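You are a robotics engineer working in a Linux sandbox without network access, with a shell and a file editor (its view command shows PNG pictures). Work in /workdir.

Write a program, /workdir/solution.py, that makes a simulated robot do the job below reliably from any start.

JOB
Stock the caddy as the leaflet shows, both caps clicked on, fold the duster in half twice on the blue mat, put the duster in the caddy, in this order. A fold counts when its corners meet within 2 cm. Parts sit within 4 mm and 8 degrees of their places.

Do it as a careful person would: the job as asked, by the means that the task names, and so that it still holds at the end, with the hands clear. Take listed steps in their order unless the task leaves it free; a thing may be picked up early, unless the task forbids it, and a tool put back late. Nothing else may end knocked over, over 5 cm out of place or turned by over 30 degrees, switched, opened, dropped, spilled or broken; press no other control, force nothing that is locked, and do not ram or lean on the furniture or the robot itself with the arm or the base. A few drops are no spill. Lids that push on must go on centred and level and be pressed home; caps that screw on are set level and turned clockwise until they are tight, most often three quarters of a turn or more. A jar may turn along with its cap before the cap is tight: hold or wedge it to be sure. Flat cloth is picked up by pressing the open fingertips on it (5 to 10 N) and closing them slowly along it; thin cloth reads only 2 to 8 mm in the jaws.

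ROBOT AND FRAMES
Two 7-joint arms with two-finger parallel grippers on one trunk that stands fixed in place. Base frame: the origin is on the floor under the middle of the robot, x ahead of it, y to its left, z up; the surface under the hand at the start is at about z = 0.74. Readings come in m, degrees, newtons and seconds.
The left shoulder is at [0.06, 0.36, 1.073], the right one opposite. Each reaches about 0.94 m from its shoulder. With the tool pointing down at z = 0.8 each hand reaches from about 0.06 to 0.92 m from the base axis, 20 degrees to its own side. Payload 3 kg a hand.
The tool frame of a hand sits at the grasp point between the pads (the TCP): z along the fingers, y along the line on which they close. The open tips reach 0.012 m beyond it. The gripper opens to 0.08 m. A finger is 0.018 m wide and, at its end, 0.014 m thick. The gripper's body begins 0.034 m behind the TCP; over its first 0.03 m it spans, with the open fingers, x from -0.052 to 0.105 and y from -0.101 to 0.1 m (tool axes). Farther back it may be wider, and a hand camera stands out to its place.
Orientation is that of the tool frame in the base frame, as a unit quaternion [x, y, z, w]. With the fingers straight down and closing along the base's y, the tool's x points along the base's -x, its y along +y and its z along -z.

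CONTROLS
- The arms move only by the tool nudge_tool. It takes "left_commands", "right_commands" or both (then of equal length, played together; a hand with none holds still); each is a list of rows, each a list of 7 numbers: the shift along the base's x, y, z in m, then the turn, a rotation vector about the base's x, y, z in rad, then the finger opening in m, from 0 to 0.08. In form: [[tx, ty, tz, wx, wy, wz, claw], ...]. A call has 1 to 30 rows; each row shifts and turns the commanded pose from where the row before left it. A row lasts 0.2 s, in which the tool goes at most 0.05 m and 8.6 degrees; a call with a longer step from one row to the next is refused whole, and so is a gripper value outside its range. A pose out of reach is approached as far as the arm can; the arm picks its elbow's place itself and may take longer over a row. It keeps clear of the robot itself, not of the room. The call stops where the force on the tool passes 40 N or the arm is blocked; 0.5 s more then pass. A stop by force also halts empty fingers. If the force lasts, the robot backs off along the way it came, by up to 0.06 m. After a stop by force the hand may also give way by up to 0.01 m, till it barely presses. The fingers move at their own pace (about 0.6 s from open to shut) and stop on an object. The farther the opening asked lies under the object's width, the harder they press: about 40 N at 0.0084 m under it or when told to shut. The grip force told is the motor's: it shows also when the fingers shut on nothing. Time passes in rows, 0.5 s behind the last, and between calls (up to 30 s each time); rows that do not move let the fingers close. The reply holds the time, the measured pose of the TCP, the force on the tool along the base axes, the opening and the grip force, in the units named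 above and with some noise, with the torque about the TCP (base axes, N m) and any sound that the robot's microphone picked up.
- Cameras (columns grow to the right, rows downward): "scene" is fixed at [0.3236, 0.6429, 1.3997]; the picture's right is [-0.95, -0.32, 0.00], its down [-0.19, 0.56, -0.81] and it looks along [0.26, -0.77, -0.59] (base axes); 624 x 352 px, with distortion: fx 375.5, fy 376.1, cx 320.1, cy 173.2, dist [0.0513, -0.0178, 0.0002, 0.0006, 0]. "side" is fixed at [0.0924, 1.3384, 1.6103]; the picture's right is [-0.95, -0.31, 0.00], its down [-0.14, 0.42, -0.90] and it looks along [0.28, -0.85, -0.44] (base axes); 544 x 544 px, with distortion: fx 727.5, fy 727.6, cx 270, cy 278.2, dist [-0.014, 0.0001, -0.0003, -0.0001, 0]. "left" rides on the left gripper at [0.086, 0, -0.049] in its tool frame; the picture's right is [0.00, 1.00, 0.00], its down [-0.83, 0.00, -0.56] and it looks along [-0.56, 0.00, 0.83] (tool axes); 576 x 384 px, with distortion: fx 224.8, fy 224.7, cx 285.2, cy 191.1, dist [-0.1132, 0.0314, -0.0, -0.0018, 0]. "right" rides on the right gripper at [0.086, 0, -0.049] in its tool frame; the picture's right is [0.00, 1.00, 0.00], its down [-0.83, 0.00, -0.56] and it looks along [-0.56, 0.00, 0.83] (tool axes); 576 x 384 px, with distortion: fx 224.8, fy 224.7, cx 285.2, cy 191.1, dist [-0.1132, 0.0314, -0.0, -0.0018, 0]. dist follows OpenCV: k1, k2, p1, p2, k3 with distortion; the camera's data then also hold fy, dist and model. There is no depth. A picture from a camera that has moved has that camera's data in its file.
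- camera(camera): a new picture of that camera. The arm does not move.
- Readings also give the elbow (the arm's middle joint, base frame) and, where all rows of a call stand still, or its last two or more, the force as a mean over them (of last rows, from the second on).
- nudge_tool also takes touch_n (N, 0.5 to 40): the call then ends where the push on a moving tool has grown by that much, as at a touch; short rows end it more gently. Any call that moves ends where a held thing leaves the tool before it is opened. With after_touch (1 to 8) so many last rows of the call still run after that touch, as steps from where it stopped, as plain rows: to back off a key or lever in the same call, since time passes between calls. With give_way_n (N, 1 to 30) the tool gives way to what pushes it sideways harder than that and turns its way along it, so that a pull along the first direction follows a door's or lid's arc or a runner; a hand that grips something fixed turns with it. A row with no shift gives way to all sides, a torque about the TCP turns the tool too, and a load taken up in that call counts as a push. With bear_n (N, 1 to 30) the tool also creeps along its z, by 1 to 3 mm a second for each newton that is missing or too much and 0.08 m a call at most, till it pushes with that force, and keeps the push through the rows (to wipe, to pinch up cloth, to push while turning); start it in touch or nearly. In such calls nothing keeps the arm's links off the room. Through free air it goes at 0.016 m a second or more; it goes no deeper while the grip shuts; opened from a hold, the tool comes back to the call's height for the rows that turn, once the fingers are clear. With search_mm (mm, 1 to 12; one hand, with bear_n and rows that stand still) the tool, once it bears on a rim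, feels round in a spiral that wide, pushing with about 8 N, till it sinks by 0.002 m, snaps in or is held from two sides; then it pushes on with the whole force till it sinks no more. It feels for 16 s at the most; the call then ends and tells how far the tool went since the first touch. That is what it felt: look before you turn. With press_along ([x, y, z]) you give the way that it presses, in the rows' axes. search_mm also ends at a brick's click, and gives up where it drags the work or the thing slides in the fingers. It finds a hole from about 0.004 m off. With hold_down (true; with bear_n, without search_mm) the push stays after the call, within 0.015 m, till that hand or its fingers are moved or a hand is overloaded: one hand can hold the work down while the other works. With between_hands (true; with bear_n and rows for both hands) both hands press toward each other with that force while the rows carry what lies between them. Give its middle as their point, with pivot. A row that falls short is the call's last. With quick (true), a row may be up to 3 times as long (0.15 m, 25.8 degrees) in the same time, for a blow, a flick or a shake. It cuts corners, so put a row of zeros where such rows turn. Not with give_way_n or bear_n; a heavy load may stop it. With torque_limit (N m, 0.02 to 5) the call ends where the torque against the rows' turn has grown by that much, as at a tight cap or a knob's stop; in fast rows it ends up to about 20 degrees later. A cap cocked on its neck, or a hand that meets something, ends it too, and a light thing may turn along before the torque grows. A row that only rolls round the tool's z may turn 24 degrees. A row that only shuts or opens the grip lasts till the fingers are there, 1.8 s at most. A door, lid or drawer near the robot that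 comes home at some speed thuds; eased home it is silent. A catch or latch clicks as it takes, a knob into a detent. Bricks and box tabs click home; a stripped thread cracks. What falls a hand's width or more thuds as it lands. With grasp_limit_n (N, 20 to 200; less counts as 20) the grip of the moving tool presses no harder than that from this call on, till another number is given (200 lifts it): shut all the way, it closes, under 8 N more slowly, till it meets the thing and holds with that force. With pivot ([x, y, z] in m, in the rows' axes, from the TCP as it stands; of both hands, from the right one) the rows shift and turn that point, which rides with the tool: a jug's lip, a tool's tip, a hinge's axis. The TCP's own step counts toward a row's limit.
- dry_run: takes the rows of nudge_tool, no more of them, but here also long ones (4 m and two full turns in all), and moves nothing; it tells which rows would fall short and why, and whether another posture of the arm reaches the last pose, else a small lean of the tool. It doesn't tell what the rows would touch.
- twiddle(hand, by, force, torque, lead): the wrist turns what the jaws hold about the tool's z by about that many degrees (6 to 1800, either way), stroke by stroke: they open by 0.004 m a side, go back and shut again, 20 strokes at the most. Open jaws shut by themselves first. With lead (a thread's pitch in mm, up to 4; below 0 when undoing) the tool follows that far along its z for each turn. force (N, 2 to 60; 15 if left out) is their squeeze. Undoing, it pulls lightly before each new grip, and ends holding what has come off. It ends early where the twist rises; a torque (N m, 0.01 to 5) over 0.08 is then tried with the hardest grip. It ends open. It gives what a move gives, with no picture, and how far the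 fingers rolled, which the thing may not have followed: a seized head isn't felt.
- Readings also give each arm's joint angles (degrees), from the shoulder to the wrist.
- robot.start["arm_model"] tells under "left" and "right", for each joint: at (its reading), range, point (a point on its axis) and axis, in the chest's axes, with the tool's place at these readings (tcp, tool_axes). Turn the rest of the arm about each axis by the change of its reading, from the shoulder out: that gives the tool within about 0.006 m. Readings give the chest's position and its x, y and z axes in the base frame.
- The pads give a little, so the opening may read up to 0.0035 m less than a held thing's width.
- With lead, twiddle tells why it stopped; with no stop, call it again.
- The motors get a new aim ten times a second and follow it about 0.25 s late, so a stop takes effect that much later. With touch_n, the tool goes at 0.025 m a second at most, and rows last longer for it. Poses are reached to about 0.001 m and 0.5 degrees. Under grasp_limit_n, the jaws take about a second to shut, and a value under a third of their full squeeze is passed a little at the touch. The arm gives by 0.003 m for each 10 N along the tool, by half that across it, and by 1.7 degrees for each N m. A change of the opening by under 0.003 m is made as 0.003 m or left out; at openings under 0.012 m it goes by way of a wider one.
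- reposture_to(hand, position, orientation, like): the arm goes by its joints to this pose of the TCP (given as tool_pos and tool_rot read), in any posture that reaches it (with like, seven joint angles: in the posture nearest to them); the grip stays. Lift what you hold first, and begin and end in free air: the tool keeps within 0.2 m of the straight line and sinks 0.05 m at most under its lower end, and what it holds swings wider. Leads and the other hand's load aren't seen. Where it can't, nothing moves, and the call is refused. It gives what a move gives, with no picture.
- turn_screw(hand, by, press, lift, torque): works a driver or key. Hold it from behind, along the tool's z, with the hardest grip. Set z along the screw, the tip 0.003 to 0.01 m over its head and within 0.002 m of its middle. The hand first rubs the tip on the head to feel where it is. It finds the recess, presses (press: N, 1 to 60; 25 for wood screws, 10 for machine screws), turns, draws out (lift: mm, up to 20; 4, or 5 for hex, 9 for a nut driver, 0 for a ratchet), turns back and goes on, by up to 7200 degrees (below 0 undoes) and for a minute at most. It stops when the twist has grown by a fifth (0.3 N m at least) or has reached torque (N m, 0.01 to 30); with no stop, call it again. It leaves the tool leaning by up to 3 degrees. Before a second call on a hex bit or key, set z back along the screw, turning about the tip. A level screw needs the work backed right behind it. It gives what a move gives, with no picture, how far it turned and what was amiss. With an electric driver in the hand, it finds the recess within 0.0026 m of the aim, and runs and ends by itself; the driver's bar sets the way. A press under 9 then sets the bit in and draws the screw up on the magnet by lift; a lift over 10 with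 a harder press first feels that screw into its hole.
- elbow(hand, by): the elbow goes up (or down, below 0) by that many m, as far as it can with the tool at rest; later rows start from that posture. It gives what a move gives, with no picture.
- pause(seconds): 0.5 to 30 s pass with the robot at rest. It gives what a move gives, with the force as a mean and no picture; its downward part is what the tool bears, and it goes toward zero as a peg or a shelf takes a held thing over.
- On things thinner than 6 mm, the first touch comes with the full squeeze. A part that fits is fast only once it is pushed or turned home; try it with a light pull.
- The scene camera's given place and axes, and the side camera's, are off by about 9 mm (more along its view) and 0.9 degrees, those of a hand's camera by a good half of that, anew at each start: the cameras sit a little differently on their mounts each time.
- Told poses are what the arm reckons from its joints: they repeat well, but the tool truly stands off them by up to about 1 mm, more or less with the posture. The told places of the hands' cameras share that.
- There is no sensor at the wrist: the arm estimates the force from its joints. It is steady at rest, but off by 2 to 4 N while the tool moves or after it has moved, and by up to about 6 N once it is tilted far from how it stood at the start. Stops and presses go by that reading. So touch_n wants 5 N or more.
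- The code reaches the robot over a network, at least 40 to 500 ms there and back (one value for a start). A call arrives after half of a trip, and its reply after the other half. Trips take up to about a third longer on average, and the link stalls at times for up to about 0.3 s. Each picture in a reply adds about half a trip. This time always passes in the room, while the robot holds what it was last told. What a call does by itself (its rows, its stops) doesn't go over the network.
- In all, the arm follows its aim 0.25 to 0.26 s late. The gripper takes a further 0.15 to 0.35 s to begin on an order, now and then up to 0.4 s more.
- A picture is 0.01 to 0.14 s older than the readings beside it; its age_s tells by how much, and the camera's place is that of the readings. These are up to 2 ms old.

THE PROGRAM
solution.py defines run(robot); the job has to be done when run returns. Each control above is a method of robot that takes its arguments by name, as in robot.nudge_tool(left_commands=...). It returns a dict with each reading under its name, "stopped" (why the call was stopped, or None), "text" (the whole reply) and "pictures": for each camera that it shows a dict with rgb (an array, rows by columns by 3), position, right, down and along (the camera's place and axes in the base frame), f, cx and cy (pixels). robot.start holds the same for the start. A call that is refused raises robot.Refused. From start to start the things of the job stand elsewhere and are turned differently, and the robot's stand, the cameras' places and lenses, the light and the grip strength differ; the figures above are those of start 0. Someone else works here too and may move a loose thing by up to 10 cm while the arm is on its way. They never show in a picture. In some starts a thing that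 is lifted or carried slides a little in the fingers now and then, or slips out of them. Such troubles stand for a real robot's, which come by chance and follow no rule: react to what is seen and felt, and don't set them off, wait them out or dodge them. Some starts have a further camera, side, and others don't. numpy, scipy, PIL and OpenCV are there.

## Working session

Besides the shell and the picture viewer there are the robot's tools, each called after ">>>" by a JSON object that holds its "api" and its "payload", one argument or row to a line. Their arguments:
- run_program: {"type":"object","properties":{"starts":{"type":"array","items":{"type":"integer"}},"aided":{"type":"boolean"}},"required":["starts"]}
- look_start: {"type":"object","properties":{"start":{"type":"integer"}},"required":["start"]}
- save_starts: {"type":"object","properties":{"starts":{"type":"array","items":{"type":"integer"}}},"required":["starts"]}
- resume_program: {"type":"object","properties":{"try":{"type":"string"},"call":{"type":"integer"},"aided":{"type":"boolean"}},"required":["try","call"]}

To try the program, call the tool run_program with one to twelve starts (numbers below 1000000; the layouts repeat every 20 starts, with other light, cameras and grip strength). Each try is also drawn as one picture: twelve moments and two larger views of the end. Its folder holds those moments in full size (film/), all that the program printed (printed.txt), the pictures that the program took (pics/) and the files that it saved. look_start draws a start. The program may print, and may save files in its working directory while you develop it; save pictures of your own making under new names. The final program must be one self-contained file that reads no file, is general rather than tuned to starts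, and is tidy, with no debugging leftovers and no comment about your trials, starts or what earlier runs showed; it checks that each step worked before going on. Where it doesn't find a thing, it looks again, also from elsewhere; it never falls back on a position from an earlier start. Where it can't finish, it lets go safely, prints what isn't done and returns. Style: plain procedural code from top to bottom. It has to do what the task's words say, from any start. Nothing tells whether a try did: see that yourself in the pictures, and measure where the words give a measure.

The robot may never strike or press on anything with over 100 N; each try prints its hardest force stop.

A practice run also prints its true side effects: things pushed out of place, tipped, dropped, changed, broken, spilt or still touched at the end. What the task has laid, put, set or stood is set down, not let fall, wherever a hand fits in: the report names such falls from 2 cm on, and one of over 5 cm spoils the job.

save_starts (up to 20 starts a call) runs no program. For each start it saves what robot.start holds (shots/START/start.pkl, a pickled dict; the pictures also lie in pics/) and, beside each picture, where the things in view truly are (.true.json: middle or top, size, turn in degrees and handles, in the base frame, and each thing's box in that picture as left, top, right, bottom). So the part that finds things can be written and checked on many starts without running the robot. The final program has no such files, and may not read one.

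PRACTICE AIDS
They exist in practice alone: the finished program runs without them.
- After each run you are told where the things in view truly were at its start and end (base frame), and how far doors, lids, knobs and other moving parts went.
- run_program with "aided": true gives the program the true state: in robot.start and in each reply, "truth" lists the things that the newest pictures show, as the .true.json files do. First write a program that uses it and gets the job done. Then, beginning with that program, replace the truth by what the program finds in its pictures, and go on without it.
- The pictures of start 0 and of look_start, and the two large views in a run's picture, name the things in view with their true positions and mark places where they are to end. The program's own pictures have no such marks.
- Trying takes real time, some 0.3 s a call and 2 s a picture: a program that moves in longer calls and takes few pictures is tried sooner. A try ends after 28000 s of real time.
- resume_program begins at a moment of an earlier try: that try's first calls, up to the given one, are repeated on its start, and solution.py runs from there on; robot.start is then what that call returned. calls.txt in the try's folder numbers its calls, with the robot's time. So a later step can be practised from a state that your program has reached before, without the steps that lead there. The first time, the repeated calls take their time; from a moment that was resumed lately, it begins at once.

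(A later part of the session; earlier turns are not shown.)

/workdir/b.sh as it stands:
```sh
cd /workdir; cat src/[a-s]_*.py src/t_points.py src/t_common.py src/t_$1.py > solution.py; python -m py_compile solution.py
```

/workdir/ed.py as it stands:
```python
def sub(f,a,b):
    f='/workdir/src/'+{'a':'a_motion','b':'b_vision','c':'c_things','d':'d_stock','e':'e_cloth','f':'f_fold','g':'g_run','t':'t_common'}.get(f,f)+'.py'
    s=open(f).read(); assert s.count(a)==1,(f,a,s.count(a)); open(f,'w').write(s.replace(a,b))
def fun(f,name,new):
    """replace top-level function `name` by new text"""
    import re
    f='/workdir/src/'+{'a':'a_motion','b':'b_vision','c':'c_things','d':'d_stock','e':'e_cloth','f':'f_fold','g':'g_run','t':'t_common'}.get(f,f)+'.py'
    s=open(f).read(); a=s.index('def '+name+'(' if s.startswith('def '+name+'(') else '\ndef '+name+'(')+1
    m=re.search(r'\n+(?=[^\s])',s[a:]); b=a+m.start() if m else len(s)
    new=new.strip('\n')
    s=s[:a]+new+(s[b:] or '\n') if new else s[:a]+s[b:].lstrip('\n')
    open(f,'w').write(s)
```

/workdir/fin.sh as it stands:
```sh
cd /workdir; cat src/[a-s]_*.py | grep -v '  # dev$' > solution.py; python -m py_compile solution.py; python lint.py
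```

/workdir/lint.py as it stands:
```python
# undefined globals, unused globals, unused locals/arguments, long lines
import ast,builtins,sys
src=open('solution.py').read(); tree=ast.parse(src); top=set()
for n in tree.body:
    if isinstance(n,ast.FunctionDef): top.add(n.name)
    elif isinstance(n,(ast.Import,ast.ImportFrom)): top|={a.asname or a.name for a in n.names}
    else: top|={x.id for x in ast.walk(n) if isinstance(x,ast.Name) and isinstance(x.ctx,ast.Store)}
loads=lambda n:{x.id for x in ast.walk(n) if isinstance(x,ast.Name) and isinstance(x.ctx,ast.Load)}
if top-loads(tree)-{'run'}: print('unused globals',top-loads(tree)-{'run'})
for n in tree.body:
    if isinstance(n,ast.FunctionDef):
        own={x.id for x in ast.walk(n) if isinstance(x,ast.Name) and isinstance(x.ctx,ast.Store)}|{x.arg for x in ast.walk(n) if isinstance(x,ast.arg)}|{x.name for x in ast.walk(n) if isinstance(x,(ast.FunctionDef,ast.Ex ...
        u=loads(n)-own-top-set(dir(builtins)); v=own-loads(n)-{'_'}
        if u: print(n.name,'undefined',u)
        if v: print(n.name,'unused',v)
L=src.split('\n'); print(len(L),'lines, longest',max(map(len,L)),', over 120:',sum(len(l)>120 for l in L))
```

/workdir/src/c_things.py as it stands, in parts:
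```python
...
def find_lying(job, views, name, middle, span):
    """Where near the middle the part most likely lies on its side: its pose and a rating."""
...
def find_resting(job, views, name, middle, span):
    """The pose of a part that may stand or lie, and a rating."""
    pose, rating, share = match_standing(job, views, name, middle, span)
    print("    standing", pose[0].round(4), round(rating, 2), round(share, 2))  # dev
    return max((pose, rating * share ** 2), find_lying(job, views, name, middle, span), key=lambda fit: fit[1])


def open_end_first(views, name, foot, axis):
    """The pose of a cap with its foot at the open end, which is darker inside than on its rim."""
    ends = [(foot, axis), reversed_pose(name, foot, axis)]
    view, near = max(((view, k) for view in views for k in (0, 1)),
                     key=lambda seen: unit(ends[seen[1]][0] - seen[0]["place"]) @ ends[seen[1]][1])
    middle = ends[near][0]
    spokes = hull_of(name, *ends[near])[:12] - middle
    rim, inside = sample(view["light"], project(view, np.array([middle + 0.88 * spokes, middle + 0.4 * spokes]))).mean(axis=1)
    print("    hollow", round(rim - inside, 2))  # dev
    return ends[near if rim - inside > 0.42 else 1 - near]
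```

>>> {"api": "run_program", "payload": {
  "starts": [22,24,38],
  "aided": true
}}

```text
start 22: the program ran to its end; ended at 696 s after 264 calls; force stops 0; side effects: none; picture: runs/078_start22/film.png
truly, at the start (base frame, m): screen spray middle [0.645, -0.112, 0.788], turned -2.0 degrees; swab tube middle [0.859, -0.442, 0.775], turned -165.0 degrees; dusting brush middle [0.79, -0.149, 0.777], turned -145.0 degrees; key cleaner middle [0.836, -0.268, 0.78], turned -106.0 degrees; spray cap middle [0.564, -0.124, 0.753], turned -67.0 degrees; tube cap middle [0.682, -0.165, 0.748], turned -146.0 degrees; duster middle [0.65, 0.013, 0.765], its own corners [[0.609, 0.004, 0.741], [0.631, -0.064, 0.741], [0.585, -0.053, 0.741], [0.716, 0.047, 0.741]], 18% lying open; blue mat top [0.847, -0.157, 0.74], turned -90.0 degrees; caddy top [0.631, -0.347, 0.744], turned -130.0 degrees; postal box lid flap middle [0.702, 0.3, 0.741], turned to 0.0 degrees (shut 90.0, open 0.0); caddy middle [0.655, -0.368, 0.752], turned -130.0 degrees; postal box right lid wing middle [0.59, 0.394, 0.741], turned to 0.0 degrees (shut 90.0, open 0.0); keyboard middle [0.39, -0.708, 1.044], turned -180.0 degrees; postal box lid middle [0.702, 0.397, 0.741], turned to 0.0 degrees (shut 90.0, open 0.0); postal box left lid wing middle [0.814, 0.394, 0.741], turned to 0.0 degrees (shut 90.0, open 0.0); postal box right back ear middle [0.58, 0.5, 0.741], turned to 0.0 degrees (shut 90.0, open 0.0)
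truly, at the end (base frame, m): screen spray middle [0.769, -0.377, 0.792], turned -124.0 degrees; swab tube middle [0.736, -0.415, 0.779], turned -126.0 degrees; dusting brush middle [0.706, -0.451, 0.781], turned -169.0 degrees; key cleaner middle [0.679, -0.482, 0.784], turned 131.0 degrees; spray cap middle [0.769, -0.377, 0.831], turned 172.0 degrees; tube cap middle [0.736, -0.415, 0.815], turned 140.0 degrees; duster middle [0.65, 0.013, 0.765], its own corners [[0.609, 0.004, 0.741], [0.631, -0.064, 0.741], [0.585, -0.053, 0.741], [0.716, 0.047, 0.741]], 18% lying open; blue mat top [0.847, -0.157, 0.74], turned -90.0 degrees; caddy top [0.631, -0.347, 0.744], turned -130.0 degrees; caddy middle [0.655, -0.368, 0.752], turned -130.0 degrees; postal box right lid wing middle [0.59, 0.394, 0.741], turned to 0.0 degrees (shut 90.0, open 0.0); postal box right back ear middle [0.58, 0.5, 0.741], turned to 0.0 degrees (shut 90.0, open 0.0); postal box lid middle [0.702, 0.397, 0.741], turned to 0.0 degrees (shut 90.0, open 0.0); postal box back wall middle [0.702, 0.499, 0.741], turned to -0.0 degrees (shut 90.0, open 0.0); postal box lid flap middle [0.702, 0.3, 0.741], turned to 0.0 degrees (shut 90.0, open 0.0); postal box right side middle [0.58, 0.607, 0.741], turned to 0.0 degrees (shut 90.0, open 0.0)
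truly, parts that move: postal box lid flap turns from 90 (shut) to 0 (open) degrees: 0 at the start, 0 to 0 on the way, 0 at the end; postal box right lid wing turns from 90 (shut) to 0 (open) degrees: 0 at the start, 0 to 0 on the way, 0 at the end; postal box lid turns from 90 (shut) to 0 (open) degrees: 0 at the start, 0 to 0 on the way, 0 at the end; postal box left lid wing turns from 90 (shut) to 0 (open) degrees: 0 at the start, 0 to 0 on the way, 0 at the end; postal box right back ear turns from 90 (shut) to 0 (open) degrees: 0 at the start, 0 to 0 on the way, 0 at the end; postal box back wall turns from 90 (shut) to 0 (open) degrees: -0 at the start, -0 to -0 on the way, -0 at the end; postal box left back ear turns from 90 (shut) to 0 (open) degrees: 0 at the start, 0 to 0 on the way, 0 at the end; tool box lid turns from 0 (shut) to 105 (open) degrees: -0 at the start, -0 to -0 on the way, -0 at the end

start 24: the program ran to its end; ended at 355 s after 70 calls; force stops 0; side effects: none; picture: runs/078_start24/film.png
truly, at the start (base frame, m): screen spray middle [0.437, -0.24, 0.788], turned 23.0 degrees; swab tube middle [0.598, -0.274, 0.775], turned 95.0 degrees; dusting brush middle [0.524, -0.213, 0.777], turned 43.0 degrees; key cleaner middle [0.531, -0.341, 0.78], turned -100.0 degrees; spray cap middle [0.22, -0.231, 0.753], turned -96.0 degrees; tube cap middle [0.243, -0.134, 0.748], turned 131.0 degrees; duster middle [0.455, 0.002, 0.76], its own corners [[0.42, -0.008, 0.741], [0.476, -0.066, 0.741], [0.437, -0.082, 0.772], [0.509, 0.114, 0.742]], 24% lying open; blue mat top [0.547, -0.157, 0.74], turned -90.0 degrees; caddy top [0.342, -0.386, 0.744], turned -90.0 degrees; caddy middle [0.374, -0.386, 0.752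], turned -90.0 degrees; caddy leaflet middle [0.755, -0.204, 0.873], turned -96.0 degrees
truly, at the end (base frame, m): screen spray middle [0.428, -0.264, 0.764], turned -2.0 degrees; swab tube middle [0.598, -0.274, 0.775], turned 95.0 degrees; dusting brush middle [0.524, -0.213, 0.777], turned 43.0 degrees; key cleaner middle [0.531, -0.341, 0.78], turned -100.0 degrees; spray cap middle [0.22, -0.231, 0.753], turned -96.0 degrees; tube cap middle [0.243, -0.134, 0.748], turned 131.0 degrees; duster middle [0.455, 0.002, 0.76], its own corners [[0.42, -0.008, 0.741], [0.476, -0.066, 0.741], [0.437, -0.082, 0.772], [0.509, 0.114, 0.742]], 24% lying open; blue mat top [0.547, -0.157, 0.74], turned -90.0 degrees; caddy top [0.342, -0.386, 0.744], turned -90.0 degrees; caddy middle [0.374, -0.386, 0.752], turned -90.0 degrees; postal box lid middle [0.402, 0.397, 0.741], turned to 0.0 degrees (shut 90.0, open 0.0); postal box left lid wing middle [0.514, 0.394, 0.741], turned to 0.0 degrees (shut 90.0, open 0.0); postal box back wall middle [0.402, 0.499, 0.741], turned to -0.0 degrees (shut 90.0, open 0.0); postal box left back ear middle [0.524, 0.5, 0.741], turned to 0.0 degrees (shut 90.0, open 0.0); postal box lid flap middle [0.402, 0.3, 0.741], turned to 0.0 degrees (shut 90.0, open 0.0); postal box right lid wing middle [0.29, 0.394, 0.741], turned to 0.0 degrees (shut 90.0, open 0.0)
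truly, parts that move: postal box lid flap turns from 90 (shut) to 0 (open) degrees: 0 at the start, 0 to 0 on the way, 0 at the end; postal box lid turns from 90 (shut) to 0 (open) degrees: 0 at the start, 0 to 0 on the way, 0 at the end; postal box left lid wing turns from 90 (shut) to 0 (open) degrees: 0 at the start, 0 to 0 on the way, 0 at the end; postal box right lid wing turns from 90 (shut) to 0 (open) degrees: 0 at the start, 0 to 0 on the way, 0 at the end; postal box back wall turns from 90 (shut) to 0 (open) degrees: -0 at the start, -0 to -0 on the way, -0 at the end; postal box left back ear turns from 90 (shut) to 0 (open) degrees: 0 at the start, 0 to 0 on the way, 0 at the end; postal box right back ear turns from 90 (shut) to 0 (open) degrees: 0 at the start, 0 to 0 on the way, 0 at the end

start 38: the program ran to its end; ended at 1104 s after 367 calls; force stops 3, the hardest at 44 N; side effects: none; picture: runs/078_start38/film.png
truly, at the start (base frame, m): screen spray middle [0.743, -0.264, 0.788], turned -170.0 degrees; swab tube middle [0.763, -0.448, 0.775], turned -108.0 degrees; dusting brush middle [0.591, -0.168, 0.777], turned -122.0 degrees; key cleaner middle [0.696, -0.283, 0.78], turned -97.0 degrees; spray cap middle [0.721, -0.21, 0.753], turned 160.0 degrees; tube cap middle [0.647, -0.293, 0.748], turned 89.0 degrees; duster middle [0.587, -0.079, 0.761], its own corners [[0.547, -0.099, 0.741], [0.617, -0.145, 0.741], [0.564, -0.131, 0.805], [0.614, 0.044, 0.742]], 21% lying open; blue mat top [0.697, -0.207, 0.74], turned -90.0 degrees; caddy top [0.506, -0.36, 0.744], turned 178.0 degrees; caddy middle [0.505, -0.392, 0.752], turned 178.0 degrees; postal box lid flap middle [0.552, 0.25, 0.741], turned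 to 0.0 degrees (shut 90.0, open 0.0); keyboard middle [0.24, -0.758, 1.044], turned -180.0 degrees; caddy leaflet middle [0.89, -0.178, 0.873], turned -90.0 degrees; postal box left lid wing middle [0.664, 0.344, 0.741], turned to 0.0 degrees (shut 90.0, open 0.0)
truly, at the end (base frame, m): screen spray middle [0.568, -0.487, 0.792], turned 72.0 degrees; swab tube middle [0.517, -0.485, 0.779], turned -132.0 degrees; dusting brush middle [0.471, -0.483, 0.781], turned -61.0 degrees; key cleaner middle [0.43, -0.481, 0.784], turned -176.0 degrees; spray cap middle [0.568, -0.487, 0.831], turned -49.0 degrees; tube cap middle [0.517, -0.485, 0.815], turned -13.0 degrees; duster middle [0.587, -0.079, 0.761], its own corners [[0.547, -0.099, 0.741], [0.617, -0.145, 0.741], [0.564, -0.131, 0.805], [0.614, 0.044, 0.742]], 21% lying open; blue mat top [0.697, -0.207, 0.74], turned -90.0 degrees; caddy top [0.506, -0.36, 0.744], turned 178.0 degrees; caddy middle [0.505, -0.392, 0.752], turned 178.0 degrees; postal box right lid wing middle [0.44, 0.344, 0.741], turned to 0.0 degrees (shut 90.0, open 0.0); postal box right back ear middle [0.43, 0.45, 0.741], turned to 0.0 degrees (shut 90.0, open 0.0); postal box lid middle [0.552, 0.347, 0.741], turned to 0.0 degrees (shut 90.0, open 0.0); postal box back wall middle [0.552, 0.449, 0.741], turned to -0.0 degrees (shut 90.0, open 0.0); postal box lid flap middle [0.552, 0.25, 0.741], turned to 0.0 degrees (shut 90.0, open 0.0); postal box right side middle [0.43, 0.557, 0.741], turned to 0.0 degrees (shut 90.0, open 0.0)
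truly, parts that move: postal box lid flap turns from 90 (shut) to 0 (open) degrees: 0 at the start, 0 to 0 on the way, 0 at the end; postal box left lid wing turns from 90 (shut) to 0 (open) degrees: 0 at the start, 0 to 0 on the way, 0 at the end; postal box right lid wing turns from 90 (shut) to 0 (open) degrees: 0 at the start, 0 to 0 on the way, 0 at the end; postal box right back ear turns from 90 (shut) to 0 (open) degrees: 0 at the start, 0 to 0 on the way, 0 at the end; postal box lid turns from 90 (shut) to 0 (open) degrees: 0 at the start, 0 to 0 on the way, 0 at the end; postal box back wall turns from 90 (shut) to 0 (open) degrees: -0 at the start, -0 to -0 on the way, -0 at the end; postal box right side turns from 90 (shut) to 0 (open) degrees: 0 at the start, 0 to 0 on the way, 0 at the end; postal box left back ear turns from 90 (shut) to 0 (open) degrees: 0 at the start, 0 to 0 on the way, 0 at the end
```

```bash
cd /workdir && python rl.py 078 5
```

```text
runs/078_start22
== screen spray 29.3
  (649 -93 756) s.24/.41 l.72/.81 h-97 T(643 -140 756) turn[83 0]12 w31 to(571 122)37
  (745 -316 756) s.13/.14 l.16/.41 h150
  (596 110 756) s.16/.43 l.63/.78 h133 T(563 147 756) turn[133 -45]10 w31 to(720 -88)24
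  (722 -88 740) s.64/.9 l.41/.37 h-90 seated
== spray cap 335.8
  (546 -172 752) s.59/.39 l.79/.89 h70 o0.2 T(551 -159 753) turn[70 0]12 w24 to(601 122)44
  (607 112 752) s.69/.4 l.91/.87 h132 o0.1 T(598 123 753) turn[132 -45]10 w24 to(690 -208)21
  (693 -210 740) s.76/.93 l.78/.6 h-15 o0.04 seated
== swab tube 482.3 seated
== tube cap 501.2
  (742 -106 754) s.62/.44 l.78/.91 h-134 o0.15 T(736 -111 754) turn[46 20]-2 w26 to(601 122)42
  (615 118 754) s.7/.45 l.84/.94 h159 o0.13 T(606 122 754) turn[159 -45]10 w26 to(690 -178)26
  (694 -180 740) s.66/.91 l.66/.61 h-104 o-0.0 seated
== dusting brush 648.2 seated
== key cleaner 667.4 seated seated seated seated seated seated seated
runs/078_start24
== screen spray 31.9
  (439 -214 756) s.17/.36 l.53/.4 h-98
  (438 -216 756) s.24/.32 l.53/.43 h-101
  (439 -216 756) s.24/.35 l.53/.44 h-101
  (439 -215 756) s.23/.37 l.55/.43 h-101
  (439 -216 756) s.23/.36 l.54/.48 h-102
  FAILED the screen spray was not found T(428 -264 764)
runs/078_start38
== screen spray 34.4
  (725 -302 756) s.31/.25 l.57/.57 h45
  (770 -258 756) s.31/.31 l.33/.92 h-135 T(735 -292 756) turn[45 -15]-5
  (770 -258 756) s.32/.28 l.34/.88 h-135 T(735 -292 756) turn[45 -15]-5
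  (770 -258 756) s.32/.28 l.33/.92 h-135 T(735 -292 756) turn[45 -15]-5 w30 to(481 74)50
  (513 44 756) s.17/.31 l.61/.85 h136 T(479 77 756) turn[136 -45]10 w30 to(481 74)47+
== spray cap 369.1
  (777 -180 740) s.78/.67 l.75/.66 h174 o1.35 T(776 -179 753) turn[0 20]9 w24 to(481 74)44
  (482 75 740) s.71/.69 l.66/.6 h163 o1.8 T(481 75 753) turn[180 -45]10 w24 to(481 74)44
  (483 87 752) s.53/.32 l.99/.87 h-170 o0.32 T(470 85 753) turn[190 -45]10 w24 to(481 74)43
  (485 74 740) s.69/.96 l.82/.55 h176 o0.03 seated
== swab tube 615.1 STOP625.1slip
  (762 -451 740) s.8/.94 l.43/.39 h165 seated
== tube cap 679.4 STOP686.8 STOP698.0 STOP710.3 seated
== dusting brush 740.1 seated
== key cleaner 773.0
  (688 -275 749) s.17/.12 l.46/.92 h164 T(650 -264 749) turn[164 0]12 w16 to(511 74)50
  (778 -224 749) s.4/.29 l.41/.31 h70
  (789 -104 749) s.32/.28 l.34/.31 h83
  (776 -96 749) s.33/.28 l.4/.32 h71
  (551 63 749) s.14/.15 l.57/.93 h164 T(513 74 749) turn[164 -45]10 w17 to(690 -317)52++
```

```bash
cd /workdir && python - <<'E'
from ed import *
sub('c','rim - inside > 0.42','rim - inside > 0.5')
sub('c','return max((pose, rating * share ** 2), find_lying(job, views, name, middle, span), key=lambda fit: fit[1])','''standing = pose, rating * min(1.0, share / 0.8) ** 2
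    return max(standing, find_lying(job, views, name, middle, span), key=lambda fit: fit[1])''')
E
sh fin.sh; sh b.sh all; cp -r src src_bak10
```

```text
1863 lines, longest 143 , over 120: 65
```

>>> {"api": "run_program", "payload": {
  "starts": [400,402,403,404,408,410,411,415,416,417,418,419],
  "aided": true
}}

```text
start 400: the program ran to its end; ended at 566 s after 263 calls; force stops 0; side effects: none; picture: runs/079_start400/film.png
truly, at the start (base frame, m): screen spray middle [0.549, -0.174, 0.788], turned -157.0 degrees; swab tube middle [0.684, -0.127, 0.775], turned -128.0 degrees; dusting brush middle [0.543, -0.12, 0.777], turned 13.0 degrees; key cleaner middle [0.614, -0.233, 0.78], turned -129.0 degrees; spray cap middle [0.63, -0.159, 0.753], turned -90.0 degrees; tube cap middle [0.447, -0.2, 0.748], turned 142.0 degrees; duster middle [0.535, -0.015, 0.761], its own corners [[0.499, -0.024, 0.741], [0.554, -0.107, 0.741], [0.501, -0.079, 0.779], [0.604, 0.065, 0.741]], 18% lying open; blue mat top [0.747, -0.158, 0.74], turned -90.0 degrees; caddy top [0.542, -0.386, 0.744], turned -90.0 degrees; caddy middle [0.574, -0.386, 0.752], turned -90.0 degrees; keyboard middle [0.29, -0.708, 1.044], turned 180.0 degrees
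truly, at the end (base frame, m): screen spray middle [0.667, -0.318, 0.792], turned -159.0 degrees; swab tube middle [0.666, -0.369, 0.779], turned -135.0 degrees; dusting brush middle [0.666, -0.415, 0.781], turned 8.0 degrees; key cleaner middle [0.666, -0.458, 0.784], turned -129.0 degrees; spray cap middle [0.667, -0.318, 0.831], turned -158.0 degrees; tube cap middle [0.666, -0.369, 0.815], turned 143.0 degrees; duster middle [0.541, -0.369, 0.749], its own corners [[0.478, -0.307, 0.754], [0.478, -0.307, 0.75], [0.482, -0.297, 0.758], [0.48, -0.299, 0.745]], 26% lying open; blue mat top [0.747, -0.158, 0.74], turned -90.0 degrees; caddy top [0.542, -0.386, 0.744], turned -90.0 degrees; caddy middle [0.574, -0.386, 0.752], turned -90.0 degrees; postal box right lid wing middle [0.49, 0.394, 0.741], turned to 0.0 degrees (shut 90.0, open 0.0); postal box right back ear middle [0.48, 0.5, 0.741], turned to 0.0 degrees (shut 90.0, open 0.0); postal box lid middle [0.602, 0.397, 0.741], turned to 0.0 degrees (shut 90.0, open 0.0); postal box back wall middle [0.602, 0.499, 0.741], turned to -0.0 degrees (shut 90.0, open 0.0); postal box lid flap middle [0.602, 0.3, 0.741], turned to 0.0 degrees (shut 90.0, open 0.0); postal box right side middle [0.48, 0.607, 0.741], turned to 0.0 degrees (shut 90.0, open 0.0)
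truly, parts that move: postal box right lid wing turns from 90 (shut) to 0 (open) degrees: 0 at the start, 0 to 0 on the way, 0 at the end; postal box lid flap turns from 90 (shut) to 0 (open) degrees: 0 at the start, 0 to 0 on the way, 0 at the end; postal box right back ear turns from 90 (shut) to 0 (open) degrees: 0 at the start, 0 to 0 on the way, 0 at the end; postal box lid turns from 90 (shut) to 0 (open) degrees: 0 at the start, 0 to 0 on the way, 0 at the end; postal box back wall turns from 90 (shut) to 0 (open) degrees: -0 at the start, -0 to -0 on the way, -0 at the end; postal box right side turns from 90 (shut) to 0 (open) degrees: 0 at the start, 0 to 0 on the way, 0 at the end; postal box left lid wing turns from 90 (shut) to 0 (open) degrees: 0 at the start, 0 to 0 on the way, 0 at the end; postal box left back ear turns from 90 (shut) to 0 (open) degrees: 0 at the start, 0 to 0 on the way, 0 at the end

start 402: the program ran to its end; ended at 1297 s after 563 calls; force stops 1, the hardest at 40 N; side effects: none; picture: runs/079_start402/film.png
truly, at the start (base frame, m): screen spray middle [0.645, -0.112, 0.788], turned -2.0 degrees; swab tube middle [0.859, -0.442, 0.775], turned -165.0 degrees; dusting brush middle [0.79, -0.149, 0.777], turned -145.0 degrees; key cleaner middle [0.836, -0.268, 0.78], turned -106.0 degrees; spray cap middle [0.564, -0.124, 0.753], turned -67.0 degrees; tube cap middle [0.682, -0.165, 0.748], turned -146.0 degrees; duster middle [0.65, 0.013, 0.765], its own corners [[0.609, 0.004, 0.741], [0.631, -0.064, 0.741], [0.585, -0.053, 0.741], [0.716, 0.047, 0.741]], 18% lying open; blue mat top [0.847, -0.157, 0.74], turned -90.0 degrees; caddy top [0.631, -0.347, 0.744], turned -130.0 degrees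; caddy middle [0.655, -0.368, 0.752], turned -130.0 degrees; postal box lid flap middle [0.702, 0.3, 0.741], turned to 0.0 degrees (shut 90.0, open 0.0); postal box right lid wing middle [0.59, 0.394, 0.741], turned to 0.0 degrees (shut 90.0, open 0.0); postal box lid middle [0.702, 0.397, 0.741], turned to 0.0 degrees (shut 90.0, open 0.0); keyboard middle [0.39, -0.708, 1.044], turned -180.0 degrees
truly, at the end (base frame, m): screen spray middle [0.768, -0.376, 0.792], turned 4.0 degrees; swab tube middle [0.735, -0.414, 0.779], turned -125.0 degrees; dusting brush middle [0.706, -0.45, 0.781], turned -158.0 degrees; key cleaner middle [0.679, -0.482, 0.784], turned 131.0 degrees; spray cap middle [0.768, -0.376, 0.831], turned -63.0 degrees; tube cap middle [0.735, -0.414, 0.815], turned -146.0 degrees; duster middle [0.641, -0.337, 0.749], its own corners [[0.637, -0.247, 0.745], [0.635, -0.247, 0.746], [0.64, -0.241, 0.747], [0.636, -0.245, 0.76]], 26% lying open; blue mat top [0.847, -0.157, 0.74], turned -90.0 degrees; caddy top [0.631, -0.347, 0.744], turned -130.0 degrees; caddy middle [0.655, -0.368, 0.752], turned -130.0 degrees; postal box right lid wing middle [0.59, 0.394, 0.741], turned to 0.0 degrees (shut 90.0, open 0.0); postal box right back ear middle [0.58, 0.5, 0.741], turned to 0.0 degrees (shut 90.0, open 0.0); postal box lid middle [0.702, 0.397, 0.741], turned to 0.0 degrees (shut 90.0, open 0.0); postal box back wall middle [0.702, 0.499, 0.741], turned to -0.0 degrees (shut 90.0, open 0.0); postal box lid flap middle [0.702, 0.3, 0.741], turned to 0.0 degrees (shut 90.0, open 0.0); postal box right side middle [0.58, 0.607, 0.741], turned to 0.0 degrees (shut 90.0, open 0.0)
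truly, parts that move: postal box lid flap turns from 90 (shut) to 0 (open) degrees: 0 at the start, 0 to 0 on the way, 0 at the end; postal box right lid wing turns from 90 (shut) to 0 (open) degrees: 0 at the start, 0 to 0 on the way, 0 at the end; postal box lid turns from 90 (shut) to 0 (open) degrees: 0 at the start, 0 to 0 on the way, 0 at the end; postal box right back ear turns from 90 (shut) to 0 (open) degrees: 0 at the start, 0 to 0 on the way, 0 at the end; tool box lid turns from 0 (shut) to 105 (open) degrees: -0 at the start, -0 to -0 on the way, -0 at the end; postal box back wall turns from 90 (shut) to 0 (open) degrees: -0 at the start, -0 to -0 on the way, -0 at the end; postal box right side turns from 90 (shut) to 0 (open) degrees: 0 at the start, 0 to 0 on the way, 0 at the end; postal box left lid wing turns from 90 (shut) to 0 (open) degrees: 0 at the start, 0 to 0 on the way, 0 at the end

start 403: the program ran to its end; ended at 622 s after 262 calls; force stops 0; side effects: none; picture: runs/079_start403/film.png
truly, at the start (base frame, m): screen spray middle [0.723, -0.2, 0.788], turned -55.0 degrees; swab tube middle [0.868, -0.382, 0.775], turned -39.0 degrees; dusting brush middle [0.623, -0.211, 0.777], turned -85.0 degrees; key cleaner middle [0.758, -0.328, 0.78], turned -106.0 degrees; spray cap middle [0.605, -0.152, 0.753], turned 168.0 degrees; tube cap middle [0.56, -0.218, 0.748], turned -87.0 degrees; duster middle [0.589, 0.047, 0.76], its own corners [[0.56, 0.029, 0.741], [0.615, -0.031, 0.741], [0.54, -0.002, 0.757], [0.647, 0.125, 0.748]], 23% lying open; blue mat top [0.747, -0.157, 0.74], turned -90.0 degrees; caddy top [0.542, -0.386, 0.744], turned -90.0 degrees; caddy middle [0.574, -0.386, 0.752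], turned -90.0 degrees; postal box lid flap middle [0.602, 0.3, 0.741], turned to 0.0 degrees (shut 90.0, open 0.0); keyboard middle [0.29, -0.708, 1.044], turned -180.0 degrees; postal box right lid wing middle [0.49, 0.394, 0.741], turned to 0.0 degrees (shut 90.0, open 0.0); postal box lid middle [0.602, 0.397, 0.741], turned to 0.0 degrees (shut 90.0, open 0.0)
truly, at the end (base frame, m): screen spray middle [0.667, -0.318, 0.792], turned -57.0 degrees; swab tube middle [0.667, -0.369, 0.779], turned 29.0 degrees; dusting brush middle [0.666, -0.416, 0.781], turned 60.0 degrees; key cleaner middle [0.666, -0.456, 0.784], turned -95.0 degrees; spray cap middle [0.667, -0.318, 0.831], turned 168.0 degrees; tube cap middle [0.667, -0.369, 0.815], turned 78.0 degrees; duster middle [0.536, -0.389, 0.748], its own corners [[0.47, -0.319, 0.755], [0.473, -0.329, 0.754], [0.468, -0.327, 0.745], [0.468, -0.328, 0.746]], 26% lying open; blue mat top [0.747, -0.157, 0.74], turned -90.0 degrees; caddy top [0.542, -0.385, 0.744], turned -90.0 degrees; caddy middle [0.574, -0.385, 0.752], turned -90.0 degrees; postal box right lid wing middle [0.49, 0.394, 0.741], turned to 0.0 degrees (shut 90.0, open 0.0); postal box right back ear middle [0.48, 0.5, 0.741], turned to 0.0 degrees (shut 90.0, open 0.0); postal box lid middle [0.602, 0.397, 0.741], turned to 0.0 degrees (shut 90.0, open 0.0); postal box back wall middle [0.602, 0.499, 0.741], turned to -0.0 degrees (shut 90.0, open 0.0); postal box lid flap middle [0.602, 0.3, 0.741], turned to 0.0 degrees (shut 90.0, open 0.0); postal box middle [0.602, 0.607, 0.741], turned -180.0 degrees
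truly, parts that move: postal box lid flap turns from 90 (shut) to 0 (open) degrees: 0 at the start, 0 to 0 on the way, 0 at the end; postal box right lid wing turns from 90 (shut) to 0 (open) degrees: 0 at the start, 0 to 0 on the way, 0 at the end; postal box lid turns from 90 (shut) to 0 (open) degrees: 0 at the start, 0 to 0 on the way, 0 at the end; postal box right back ear turns from 90 (shut) to 0 (open) degrees: 0 at the start, 0 to 0 on the way, 0 at the end; postal box back wall turns from 90 (shut) to 0 (open) degrees: -0 at the start, -0 to -0 on the way, -0 at the end; postal box left lid wing turns from 90 (shut) to 0 (open) degrees: 0 at the start, 0 to 0 on the way, 0 at the end; postal box right side turns from 90 (shut) to 0 (open) degrees: 0 at the start, 0 to 0 on the way, 0 at the end; postal box left back ear turns from 90 (shut) to 0 (open) degrees: 0 at the start, 0 to 0 on the way, 0 at the end

start 404: the program ran to its end; ended at 2352 s after 894 calls; force stops 11, the hardest at 40 N; side effects: none; picture: runs/079_start404/film.png
truly, at the start (base frame, m): screen spray middle [0.437, -0.24, 0.788], turned 23.0 degrees; swab tube middle [0.598, -0.274, 0.775], turned 95.0 degrees; dusting brush middle [0.524, -0.213, 0.777], turned 43.0 degrees; key cleaner middle [0.531, -0.342, 0.78], turned -100.0 degrees; spray cap middle [0.22, -0.231, 0.753], turned -97.0 degrees; tube cap middle [0.243, -0.134, 0.748], turned 131.0 degrees; duster middle [0.455, 0.001, 0.76], its own corners [[0.42, -0.008, 0.741], [0.476, -0.066, 0.741], [0.437, -0.083, 0.772], [0.509, 0.114, 0.742]], 24% lying open; blue mat top [0.547, -0.158, 0.74], turned -90.0 degrees; caddy top [0.342, -0.386, 0.744], turned -90.0 degrees; caddy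 middle [0.374, -0.386, 0.752], turned -90.0 degrees; keyboard middle [0.09, -0.708, 1.044], turned 180.0 degrees
truly, at the end (base frame, m): screen spray middle [0.464, -0.321, 0.792], turned -19.0 degrees; swab tube middle [0.467, -0.37, 0.779], turned 152.0 degrees; dusting brush middle [0.466, -0.416, 0.781], turned -170.0 degrees; key cleaner middle [0.467, -0.458, 0.784], turned 176.0 degrees; spray cap middle [0.464, -0.321, 0.831], turned -98.0 degrees; tube cap middle [0.467, -0.37, 0.815], turned -27.0 degrees; duster middle [0.343, -0.378, 0.75], its own corners [[0.285, -0.309, 0.745], [0.28, -0.314, 0.748], [0.281, -0.304, 0.757], [0.278, -0.32, 0.75]], 25% lying open; blue mat top [0.547, -0.158, 0.74], turned -90.0 degrees; caddy top [0.342, -0.386, 0.744], turned -90.0 degrees; caddy middle [0.374, -0.386, 0.752], turned -90.0 degrees; postal box lid middle [0.402, 0.397, 0.741], turned to 0.0 degrees (shut 90.0, open 0.0); postal box left lid wing middle [0.514, 0.394, 0.741], turned to 0.0 degrees (shut 90.0, open 0.0); postal box back wall middle [0.402, 0.499, 0.741], turned to -0.0 degrees (shut 90.0, open 0.0); postal box left back ear middle [0.524, 0.5, 0.741], turned to 0.0 degrees (shut 90.0, open 0.0); postal box lid flap middle [0.402, 0.3, 0.741], turned to 0.0 degrees (shut 90.0, open 0.0); postal box right lid wing middle [0.29, 0.394, 0.741], turned to 0.0 degrees (shut 90.0, open 0.0)
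truly, parts that move: postal box lid flap turns from 90 (shut) to 0 (open) degrees: 0 at the start, 0 to 0 on the way, 0 at the end; postal box lid turns from 90 (shut) to 0 (open) degrees: 0 at the start, 0 to 0 on the way, 0 at the end; postal box left lid wing turns from 90 (shut) to 0 (open) degrees: 0 at the start, 0 to 0 on the way, 0 at the end; postal box right lid wing turns from 90 (shut) to 0 (open) degrees: 0 at the start, 0 to 0 on the way, 0 at the end; postal box back wall turns from 90 (shut) to 0 (open) degrees: -0 at the start, -0 to -0 on the way, -0 at the end; postal box left back ear turns from 90 (shut) to 0 (open) degrees: 0 at the start, 0 to 0 on the way, 0 at the end; postal box right back ear turns from 90 (shut) to 0 (open) degrees: 0 at the start, 0 to 0 on the way, 0 at the end

start 408: the program ran to its end; ended at 2548 s after 1039 calls; force stops 0; side effects: none; picture: runs/079_start408/film.png
truly, at the start (base frame, m): screen spray middle [0.484, -0.179, 0.788], turned 106.0 degrees; swab tube middle [0.786, -0.459, 0.775], turned -138.0 degrees; dusting brush middle [0.734, -0.191, 0.777], turned 115.0 degrees; key cleaner middle [0.781, -0.252, 0.78], turned -81.0 degrees; spray cap middle [0.508, -0.259, 0.753], turned -116.0 degrees; tube cap middle [0.581, -0.21, 0.748], turned -85.0 degrees; duster middle [0.533, -0.033, 0.758], its own corners [[0.505, -0.061, 0.741], [0.575, -0.081, 0.741], [0.521, -0.103, 0.778], [0.525, 0.072, 0.743]], 19% lying open; blue mat top [0.747, -0.207, 0.74], turned -90.0 degrees; caddy top [0.542, -0.436, 0.744], turned -90.0 degrees; caddy middle [0.574, -0.436, 0.752], turned -90.0 degrees; postal box lid flap middle [0.602, 0.25, 0.741], turned to 0.0 degrees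 (shut 90.0, open 0.0); postal box right lid wing middle [0.49, 0.344, 0.741], turned to 0.0 degrees (shut 90.0, open 0.0); postal box lid middle [0.602, 0.347, 0.741], turned to 0.0 degrees (shut 90.0, open 0.0); keyboard middle [0.29, -0.758, 1.044], turned -180.0 degrees
truly, at the end (base frame, m): screen spray middle [0.667, -0.369, 0.792], turned 96.0 degrees; swab tube middle [0.667, -0.42, 0.779], turned -136.0 degrees; dusting brush middle [0.666, -0.466, 0.781], turned -155.0 degrees; key cleaner middle [0.666, -0.508, 0.784], turned -163.0 degrees; spray cap middle [0.667, -0.369, 0.831], turned -119.0 degrees; tube cap middle [0.667, -0.42, 0.815], turned -77.0 degrees; duster middle [0.539, -0.433, 0.749], its own corners [[0.477, -0.368, 0.749], [0.476, -0.368, 0.751], [0.478, -0.364, 0.762], [0.469, -0.391, 0.75]], 25% lying open; blue mat top [0.747, -0.207, 0.74], turned -90.0 degrees; caddy top [0.542, -0.435, 0.744], turned -90.0 degrees; caddy middle [0.574, -0.435, 0.752], turned -90.0 degrees; postal box right lid wing middle [0.49, 0.344, 0.741], turned to 0.0 degrees (shut 90.0, open 0.0); postal box right back ear middle [0.48, 0.45, 0.741], turned to 0.0 degrees (shut 90.0, open 0.0); postal box lid middle [0.602, 0.347, 0.741], turned to 0.0 degrees (shut 90.0, open 0.0); postal box back wall middle [0.602, 0.449, 0.741], turned to -0.0 degrees (shut 90.0, open 0.0); postal box lid flap middle [0.602, 0.25, 0.741], turned to 0.0 degrees (shut 90.0, open 0.0); postal box right side middle [0.48, 0.557, 0.741], turned to 0.0 degrees (shut 90.0, open 0.0)
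truly, parts that move: postal box lid flap turns from 90 (shut) to 0 (open) degrees: 0 at the start, 0 to 0 on the way, 0 at the end; postal box right lid wing turns from 90 (shut) to 0 (open) degrees: 0 at the start, 0 to 0 on the way, 0 at the end; postal box lid turns from 90 (shut) to 0 (open) degrees: 0 at the start, 0 to 0 on the way, 0 at the end; postal box right back ear turns from 90 (shut) to 0 (open) degrees: 0 at the start, 0 to 0 on the way, 0 at the end; postal box back wall turns from 90 (shut) to 0 (open) degrees: -0 at the start, -0 to -0 on the way, -0 at the end; postal box right side turns from 90 (shut) to 0 (open) degrees: 0 at the start, 0 to 0 on the way, 0 at the end; postal box left lid wing turns from 90 (shut) to 0 (open) degrees: 0 at the start, 0 to 0 on the way, 0 at the end; postal box left back ear turns from 90 (shut) to 0 (open) degrees: 0 at the start, 0 to 0 on the way, 0 at the end

start 410: the program ran to its end; ended at 759 s after 310 calls; force stops 0; side effects: none; picture: runs/079_start410/film.png
truly, at the start (base frame, m): screen spray middle [0.81, -0.245, 0.788], turned 131.0 degrees; swab tube middle [0.861, -0.35, 0.775], turned -165.0 degrees; dusting brush middle [0.53, -0.099, 0.777], turned -66.0 degrees; key cleaner middle [0.77, -0.356, 0.78], turned -123.0 degrees; spray cap middle [0.778, -0.184, 0.753], turned -50.0 degrees; tube cap middle [0.596, -0.17, 0.748], turned 161.0 degrees; duster middle [0.604, -0.04, 0.76], its own corners [[0.568, -0.051, 0.741], [0.624, -0.114, 0.741], [0.566, -0.116, 0.792], [0.665, 0.081, 0.742]], 25% lying open; blue mat top [0.797, -0.157, 0.74], turned -90.0 degrees; caddy top [0.632, -0.313, 0.744], turned 173.0 degrees; caddy middle [0.629, -0.345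, 0.752], turned 173.0 degrees; keyboard middle [0.34, -0.708, 1.044], turned -180.0 degrees; postal box lid flap middle [0.652, 0.3, 0.741], turned to 0.0 degrees (shut 90.0, open 0.0); postal box right lid wing middle [0.54, 0.394, 0.741], turned to 0.0 degrees (shut 90.0, open 0.0)
truly, at the end (base frame, m): screen spray middle [0.684, -0.444, 0.792], turned 115.0 degrees; swab tube middle [0.633, -0.438, 0.779], turned 119.0 degrees; dusting brush middle [0.587, -0.432, 0.781], turned -58.0 degrees; key cleaner middle [0.547, -0.427, 0.784], turned -124.0 degrees; spray cap middle [0.684, -0.444, 0.831], turned -47.0 degrees; tube cap middle [0.633, -0.438, 0.815], turned 28.0 degrees; duster middle [0.656, -0.31, 0.749], its own corners [[0.727, -0.254, 0.745], [0.718, -0.249, 0.746], [0.726, -0.254, 0.76], [0.727, -0.258, 0.762]], 26% lying open; blue mat top [0.797, -0.157, 0.74], turned -90.0 degrees; caddy top [0.633, -0.313, 0.744], turned 173.0 degrees; caddy middle [0.629, -0.345, 0.752], turned 173.0 degrees; postal box right lid wing middle [0.54, 0.394, 0.741], turned to 0.0 degrees (shut 90.0, open 0.0); postal box right back ear middle [0.53, 0.5, 0.741], turned to 0.0 degrees (shut 90.0, open 0.0); postal box lid middle [0.652, 0.397, 0.741], turned to 0.0 degrees (shut 90.0, open 0.0); postal box back wall middle [0.652, 0.499, 0.741], turned to -0.0 degrees (shut 90.0, open 0.0); postal box lid flap middle [0.652, 0.3, 0.741], turned to 0.0 degrees (shut 90.0, open 0.0); postal box right side middle [0.53, 0.607, 0.741], turned to 0.0 degrees (shut 90.0, open 0.0)
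truly, parts that move: postal box lid flap turns from 90 (shut) to 0 (open) degrees: 0 at the start, 0 to 0 on the way, 0 at the end; postal box right lid wing turns from 90 (shut) to 0 (open) degrees: 0 at the start, 0 to 0 on the way, 0 at the end; postal box right back ear turns from 90 (shut) to 0 (open) degrees: 0 at the start, 0 to 0 on the way, 0 at the end; tool box lid turns from 0 (shut) to 105 (open) degrees: -0 at the start, -0 to -0 on the way, -0 at the end; postal box lid turns from 90 (shut) to 0 (open) degrees: 0 at the start, 0 to 0 on the way, 0 at the end; postal box back wall turns from 90 (shut) to 0 (open) degrees: -0 at the start, -0 to -0 on the way, -0 at the end; postal box right side turns from 90 (shut) to 0 (open) degrees: 0 at the start, 0 to 0 on the way, 0 at the end; postal box left lid wing turns from 90 (shut) to 0 (open) degrees: 0 at the start, 0 to 0 on the way, 0 at the end

start 411: the program ran to its end; ended at 1276 s after 530 calls; force stops 3, the hardest at 43 N; side effects: none; picture: runs/079_start411/film.png
truly, at the start (base frame, m): screen spray middle [0.737, -0.382, 0.788], turned 149.0 degrees; swab tube middle [0.5, -0.222, 0.775], turned 146.0 degrees; dusting brush middle [0.561, -0.242, 0.777], turned -60.0 degrees; key cleaner middle [0.438, -0.23, 0.78], turned -52.0 degrees; spray cap middle [0.357, -0.205, 0.753], turned 171.0 degrees; tube cap middle [0.45, -0.145, 0.748], turned 136.0 degrees; duster middle [0.385, -0.012, 0.762], its own corners [[0.339, -0.019, 0.741], [0.392, -0.098, 0.741], [0.33, -0.057, 0.783], [0.477, 0.069, 0.743]], 19% lying open; blue mat top [0.547, -0.157, 0.74], turned -90.0 degrees; caddy top [0.342, -0.386, 0.744], turned -90.0 degrees; caddy middle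 [0.374, -0.386, 0.752], turned -90.0 degrees; caddy leaflet middle [0.746, -0.123, 0.873], turned -90.0 degrees; keyboard middle [0.09, -0.708, 1.044], turned -180.0 degrees
truly, at the end (base frame, m): screen spray middle [0.467, -0.319, 0.792], turned 148.0 degrees; swab tube middle [0.467, -0.37, 0.779], turned 173.0 degrees; dusting brush middle [0.467, -0.417, 0.781], turned -179.0 degrees; key cleaner middle [0.467, -0.458, 0.784], turned -62.0 degrees; spray cap middle [0.467, -0.319, 0.831], turned 170.0 degrees; tube cap middle [0.467, -0.37, 0.815], turned 87.0 degrees; duster middle [0.438, 0.024, 0.742], its own corners [[0.577, 0.158, 0.746], [0.572, -0.107, 0.741], [0.315, -0.106, 0.754], [0.305, 0.161, 0.741]], 96% lying open; blue mat top [0.547, -0.157, 0.74], turned -90.0 degrees; caddy top [0.342, -0.385, 0.744], turned -90.0 degrees; postal box lid middle [0.402, 0.397, 0.741], turned to 0.0 degrees (shut 90.0, open 0.0); postal box left lid wing middle [0.514, 0.394, 0.741], turned to 0.0 degrees (shut 90.0, open 0.0); postal box back wall middle [0.402, 0.499, 0.741], turned to -0.0 degrees (shut 90.0, open 0.0); postal box left back ear middle [0.524, 0.5, 0.741], turned to 0.0 degrees (shut 90.0, open 0.0); postal box lid flap middle [0.402, 0.3, 0.741], turned to 0.0 degrees (shut 90.0, open 0.0); postal box right lid wing middle [0.29, 0.394, 0.741], turned to 0.0 degrees (shut 90.0, open 0.0); postal box right back ear middle [0.28, 0.5, 0.741], turned to 0.0 degrees (shut 90.0, open 0.0)
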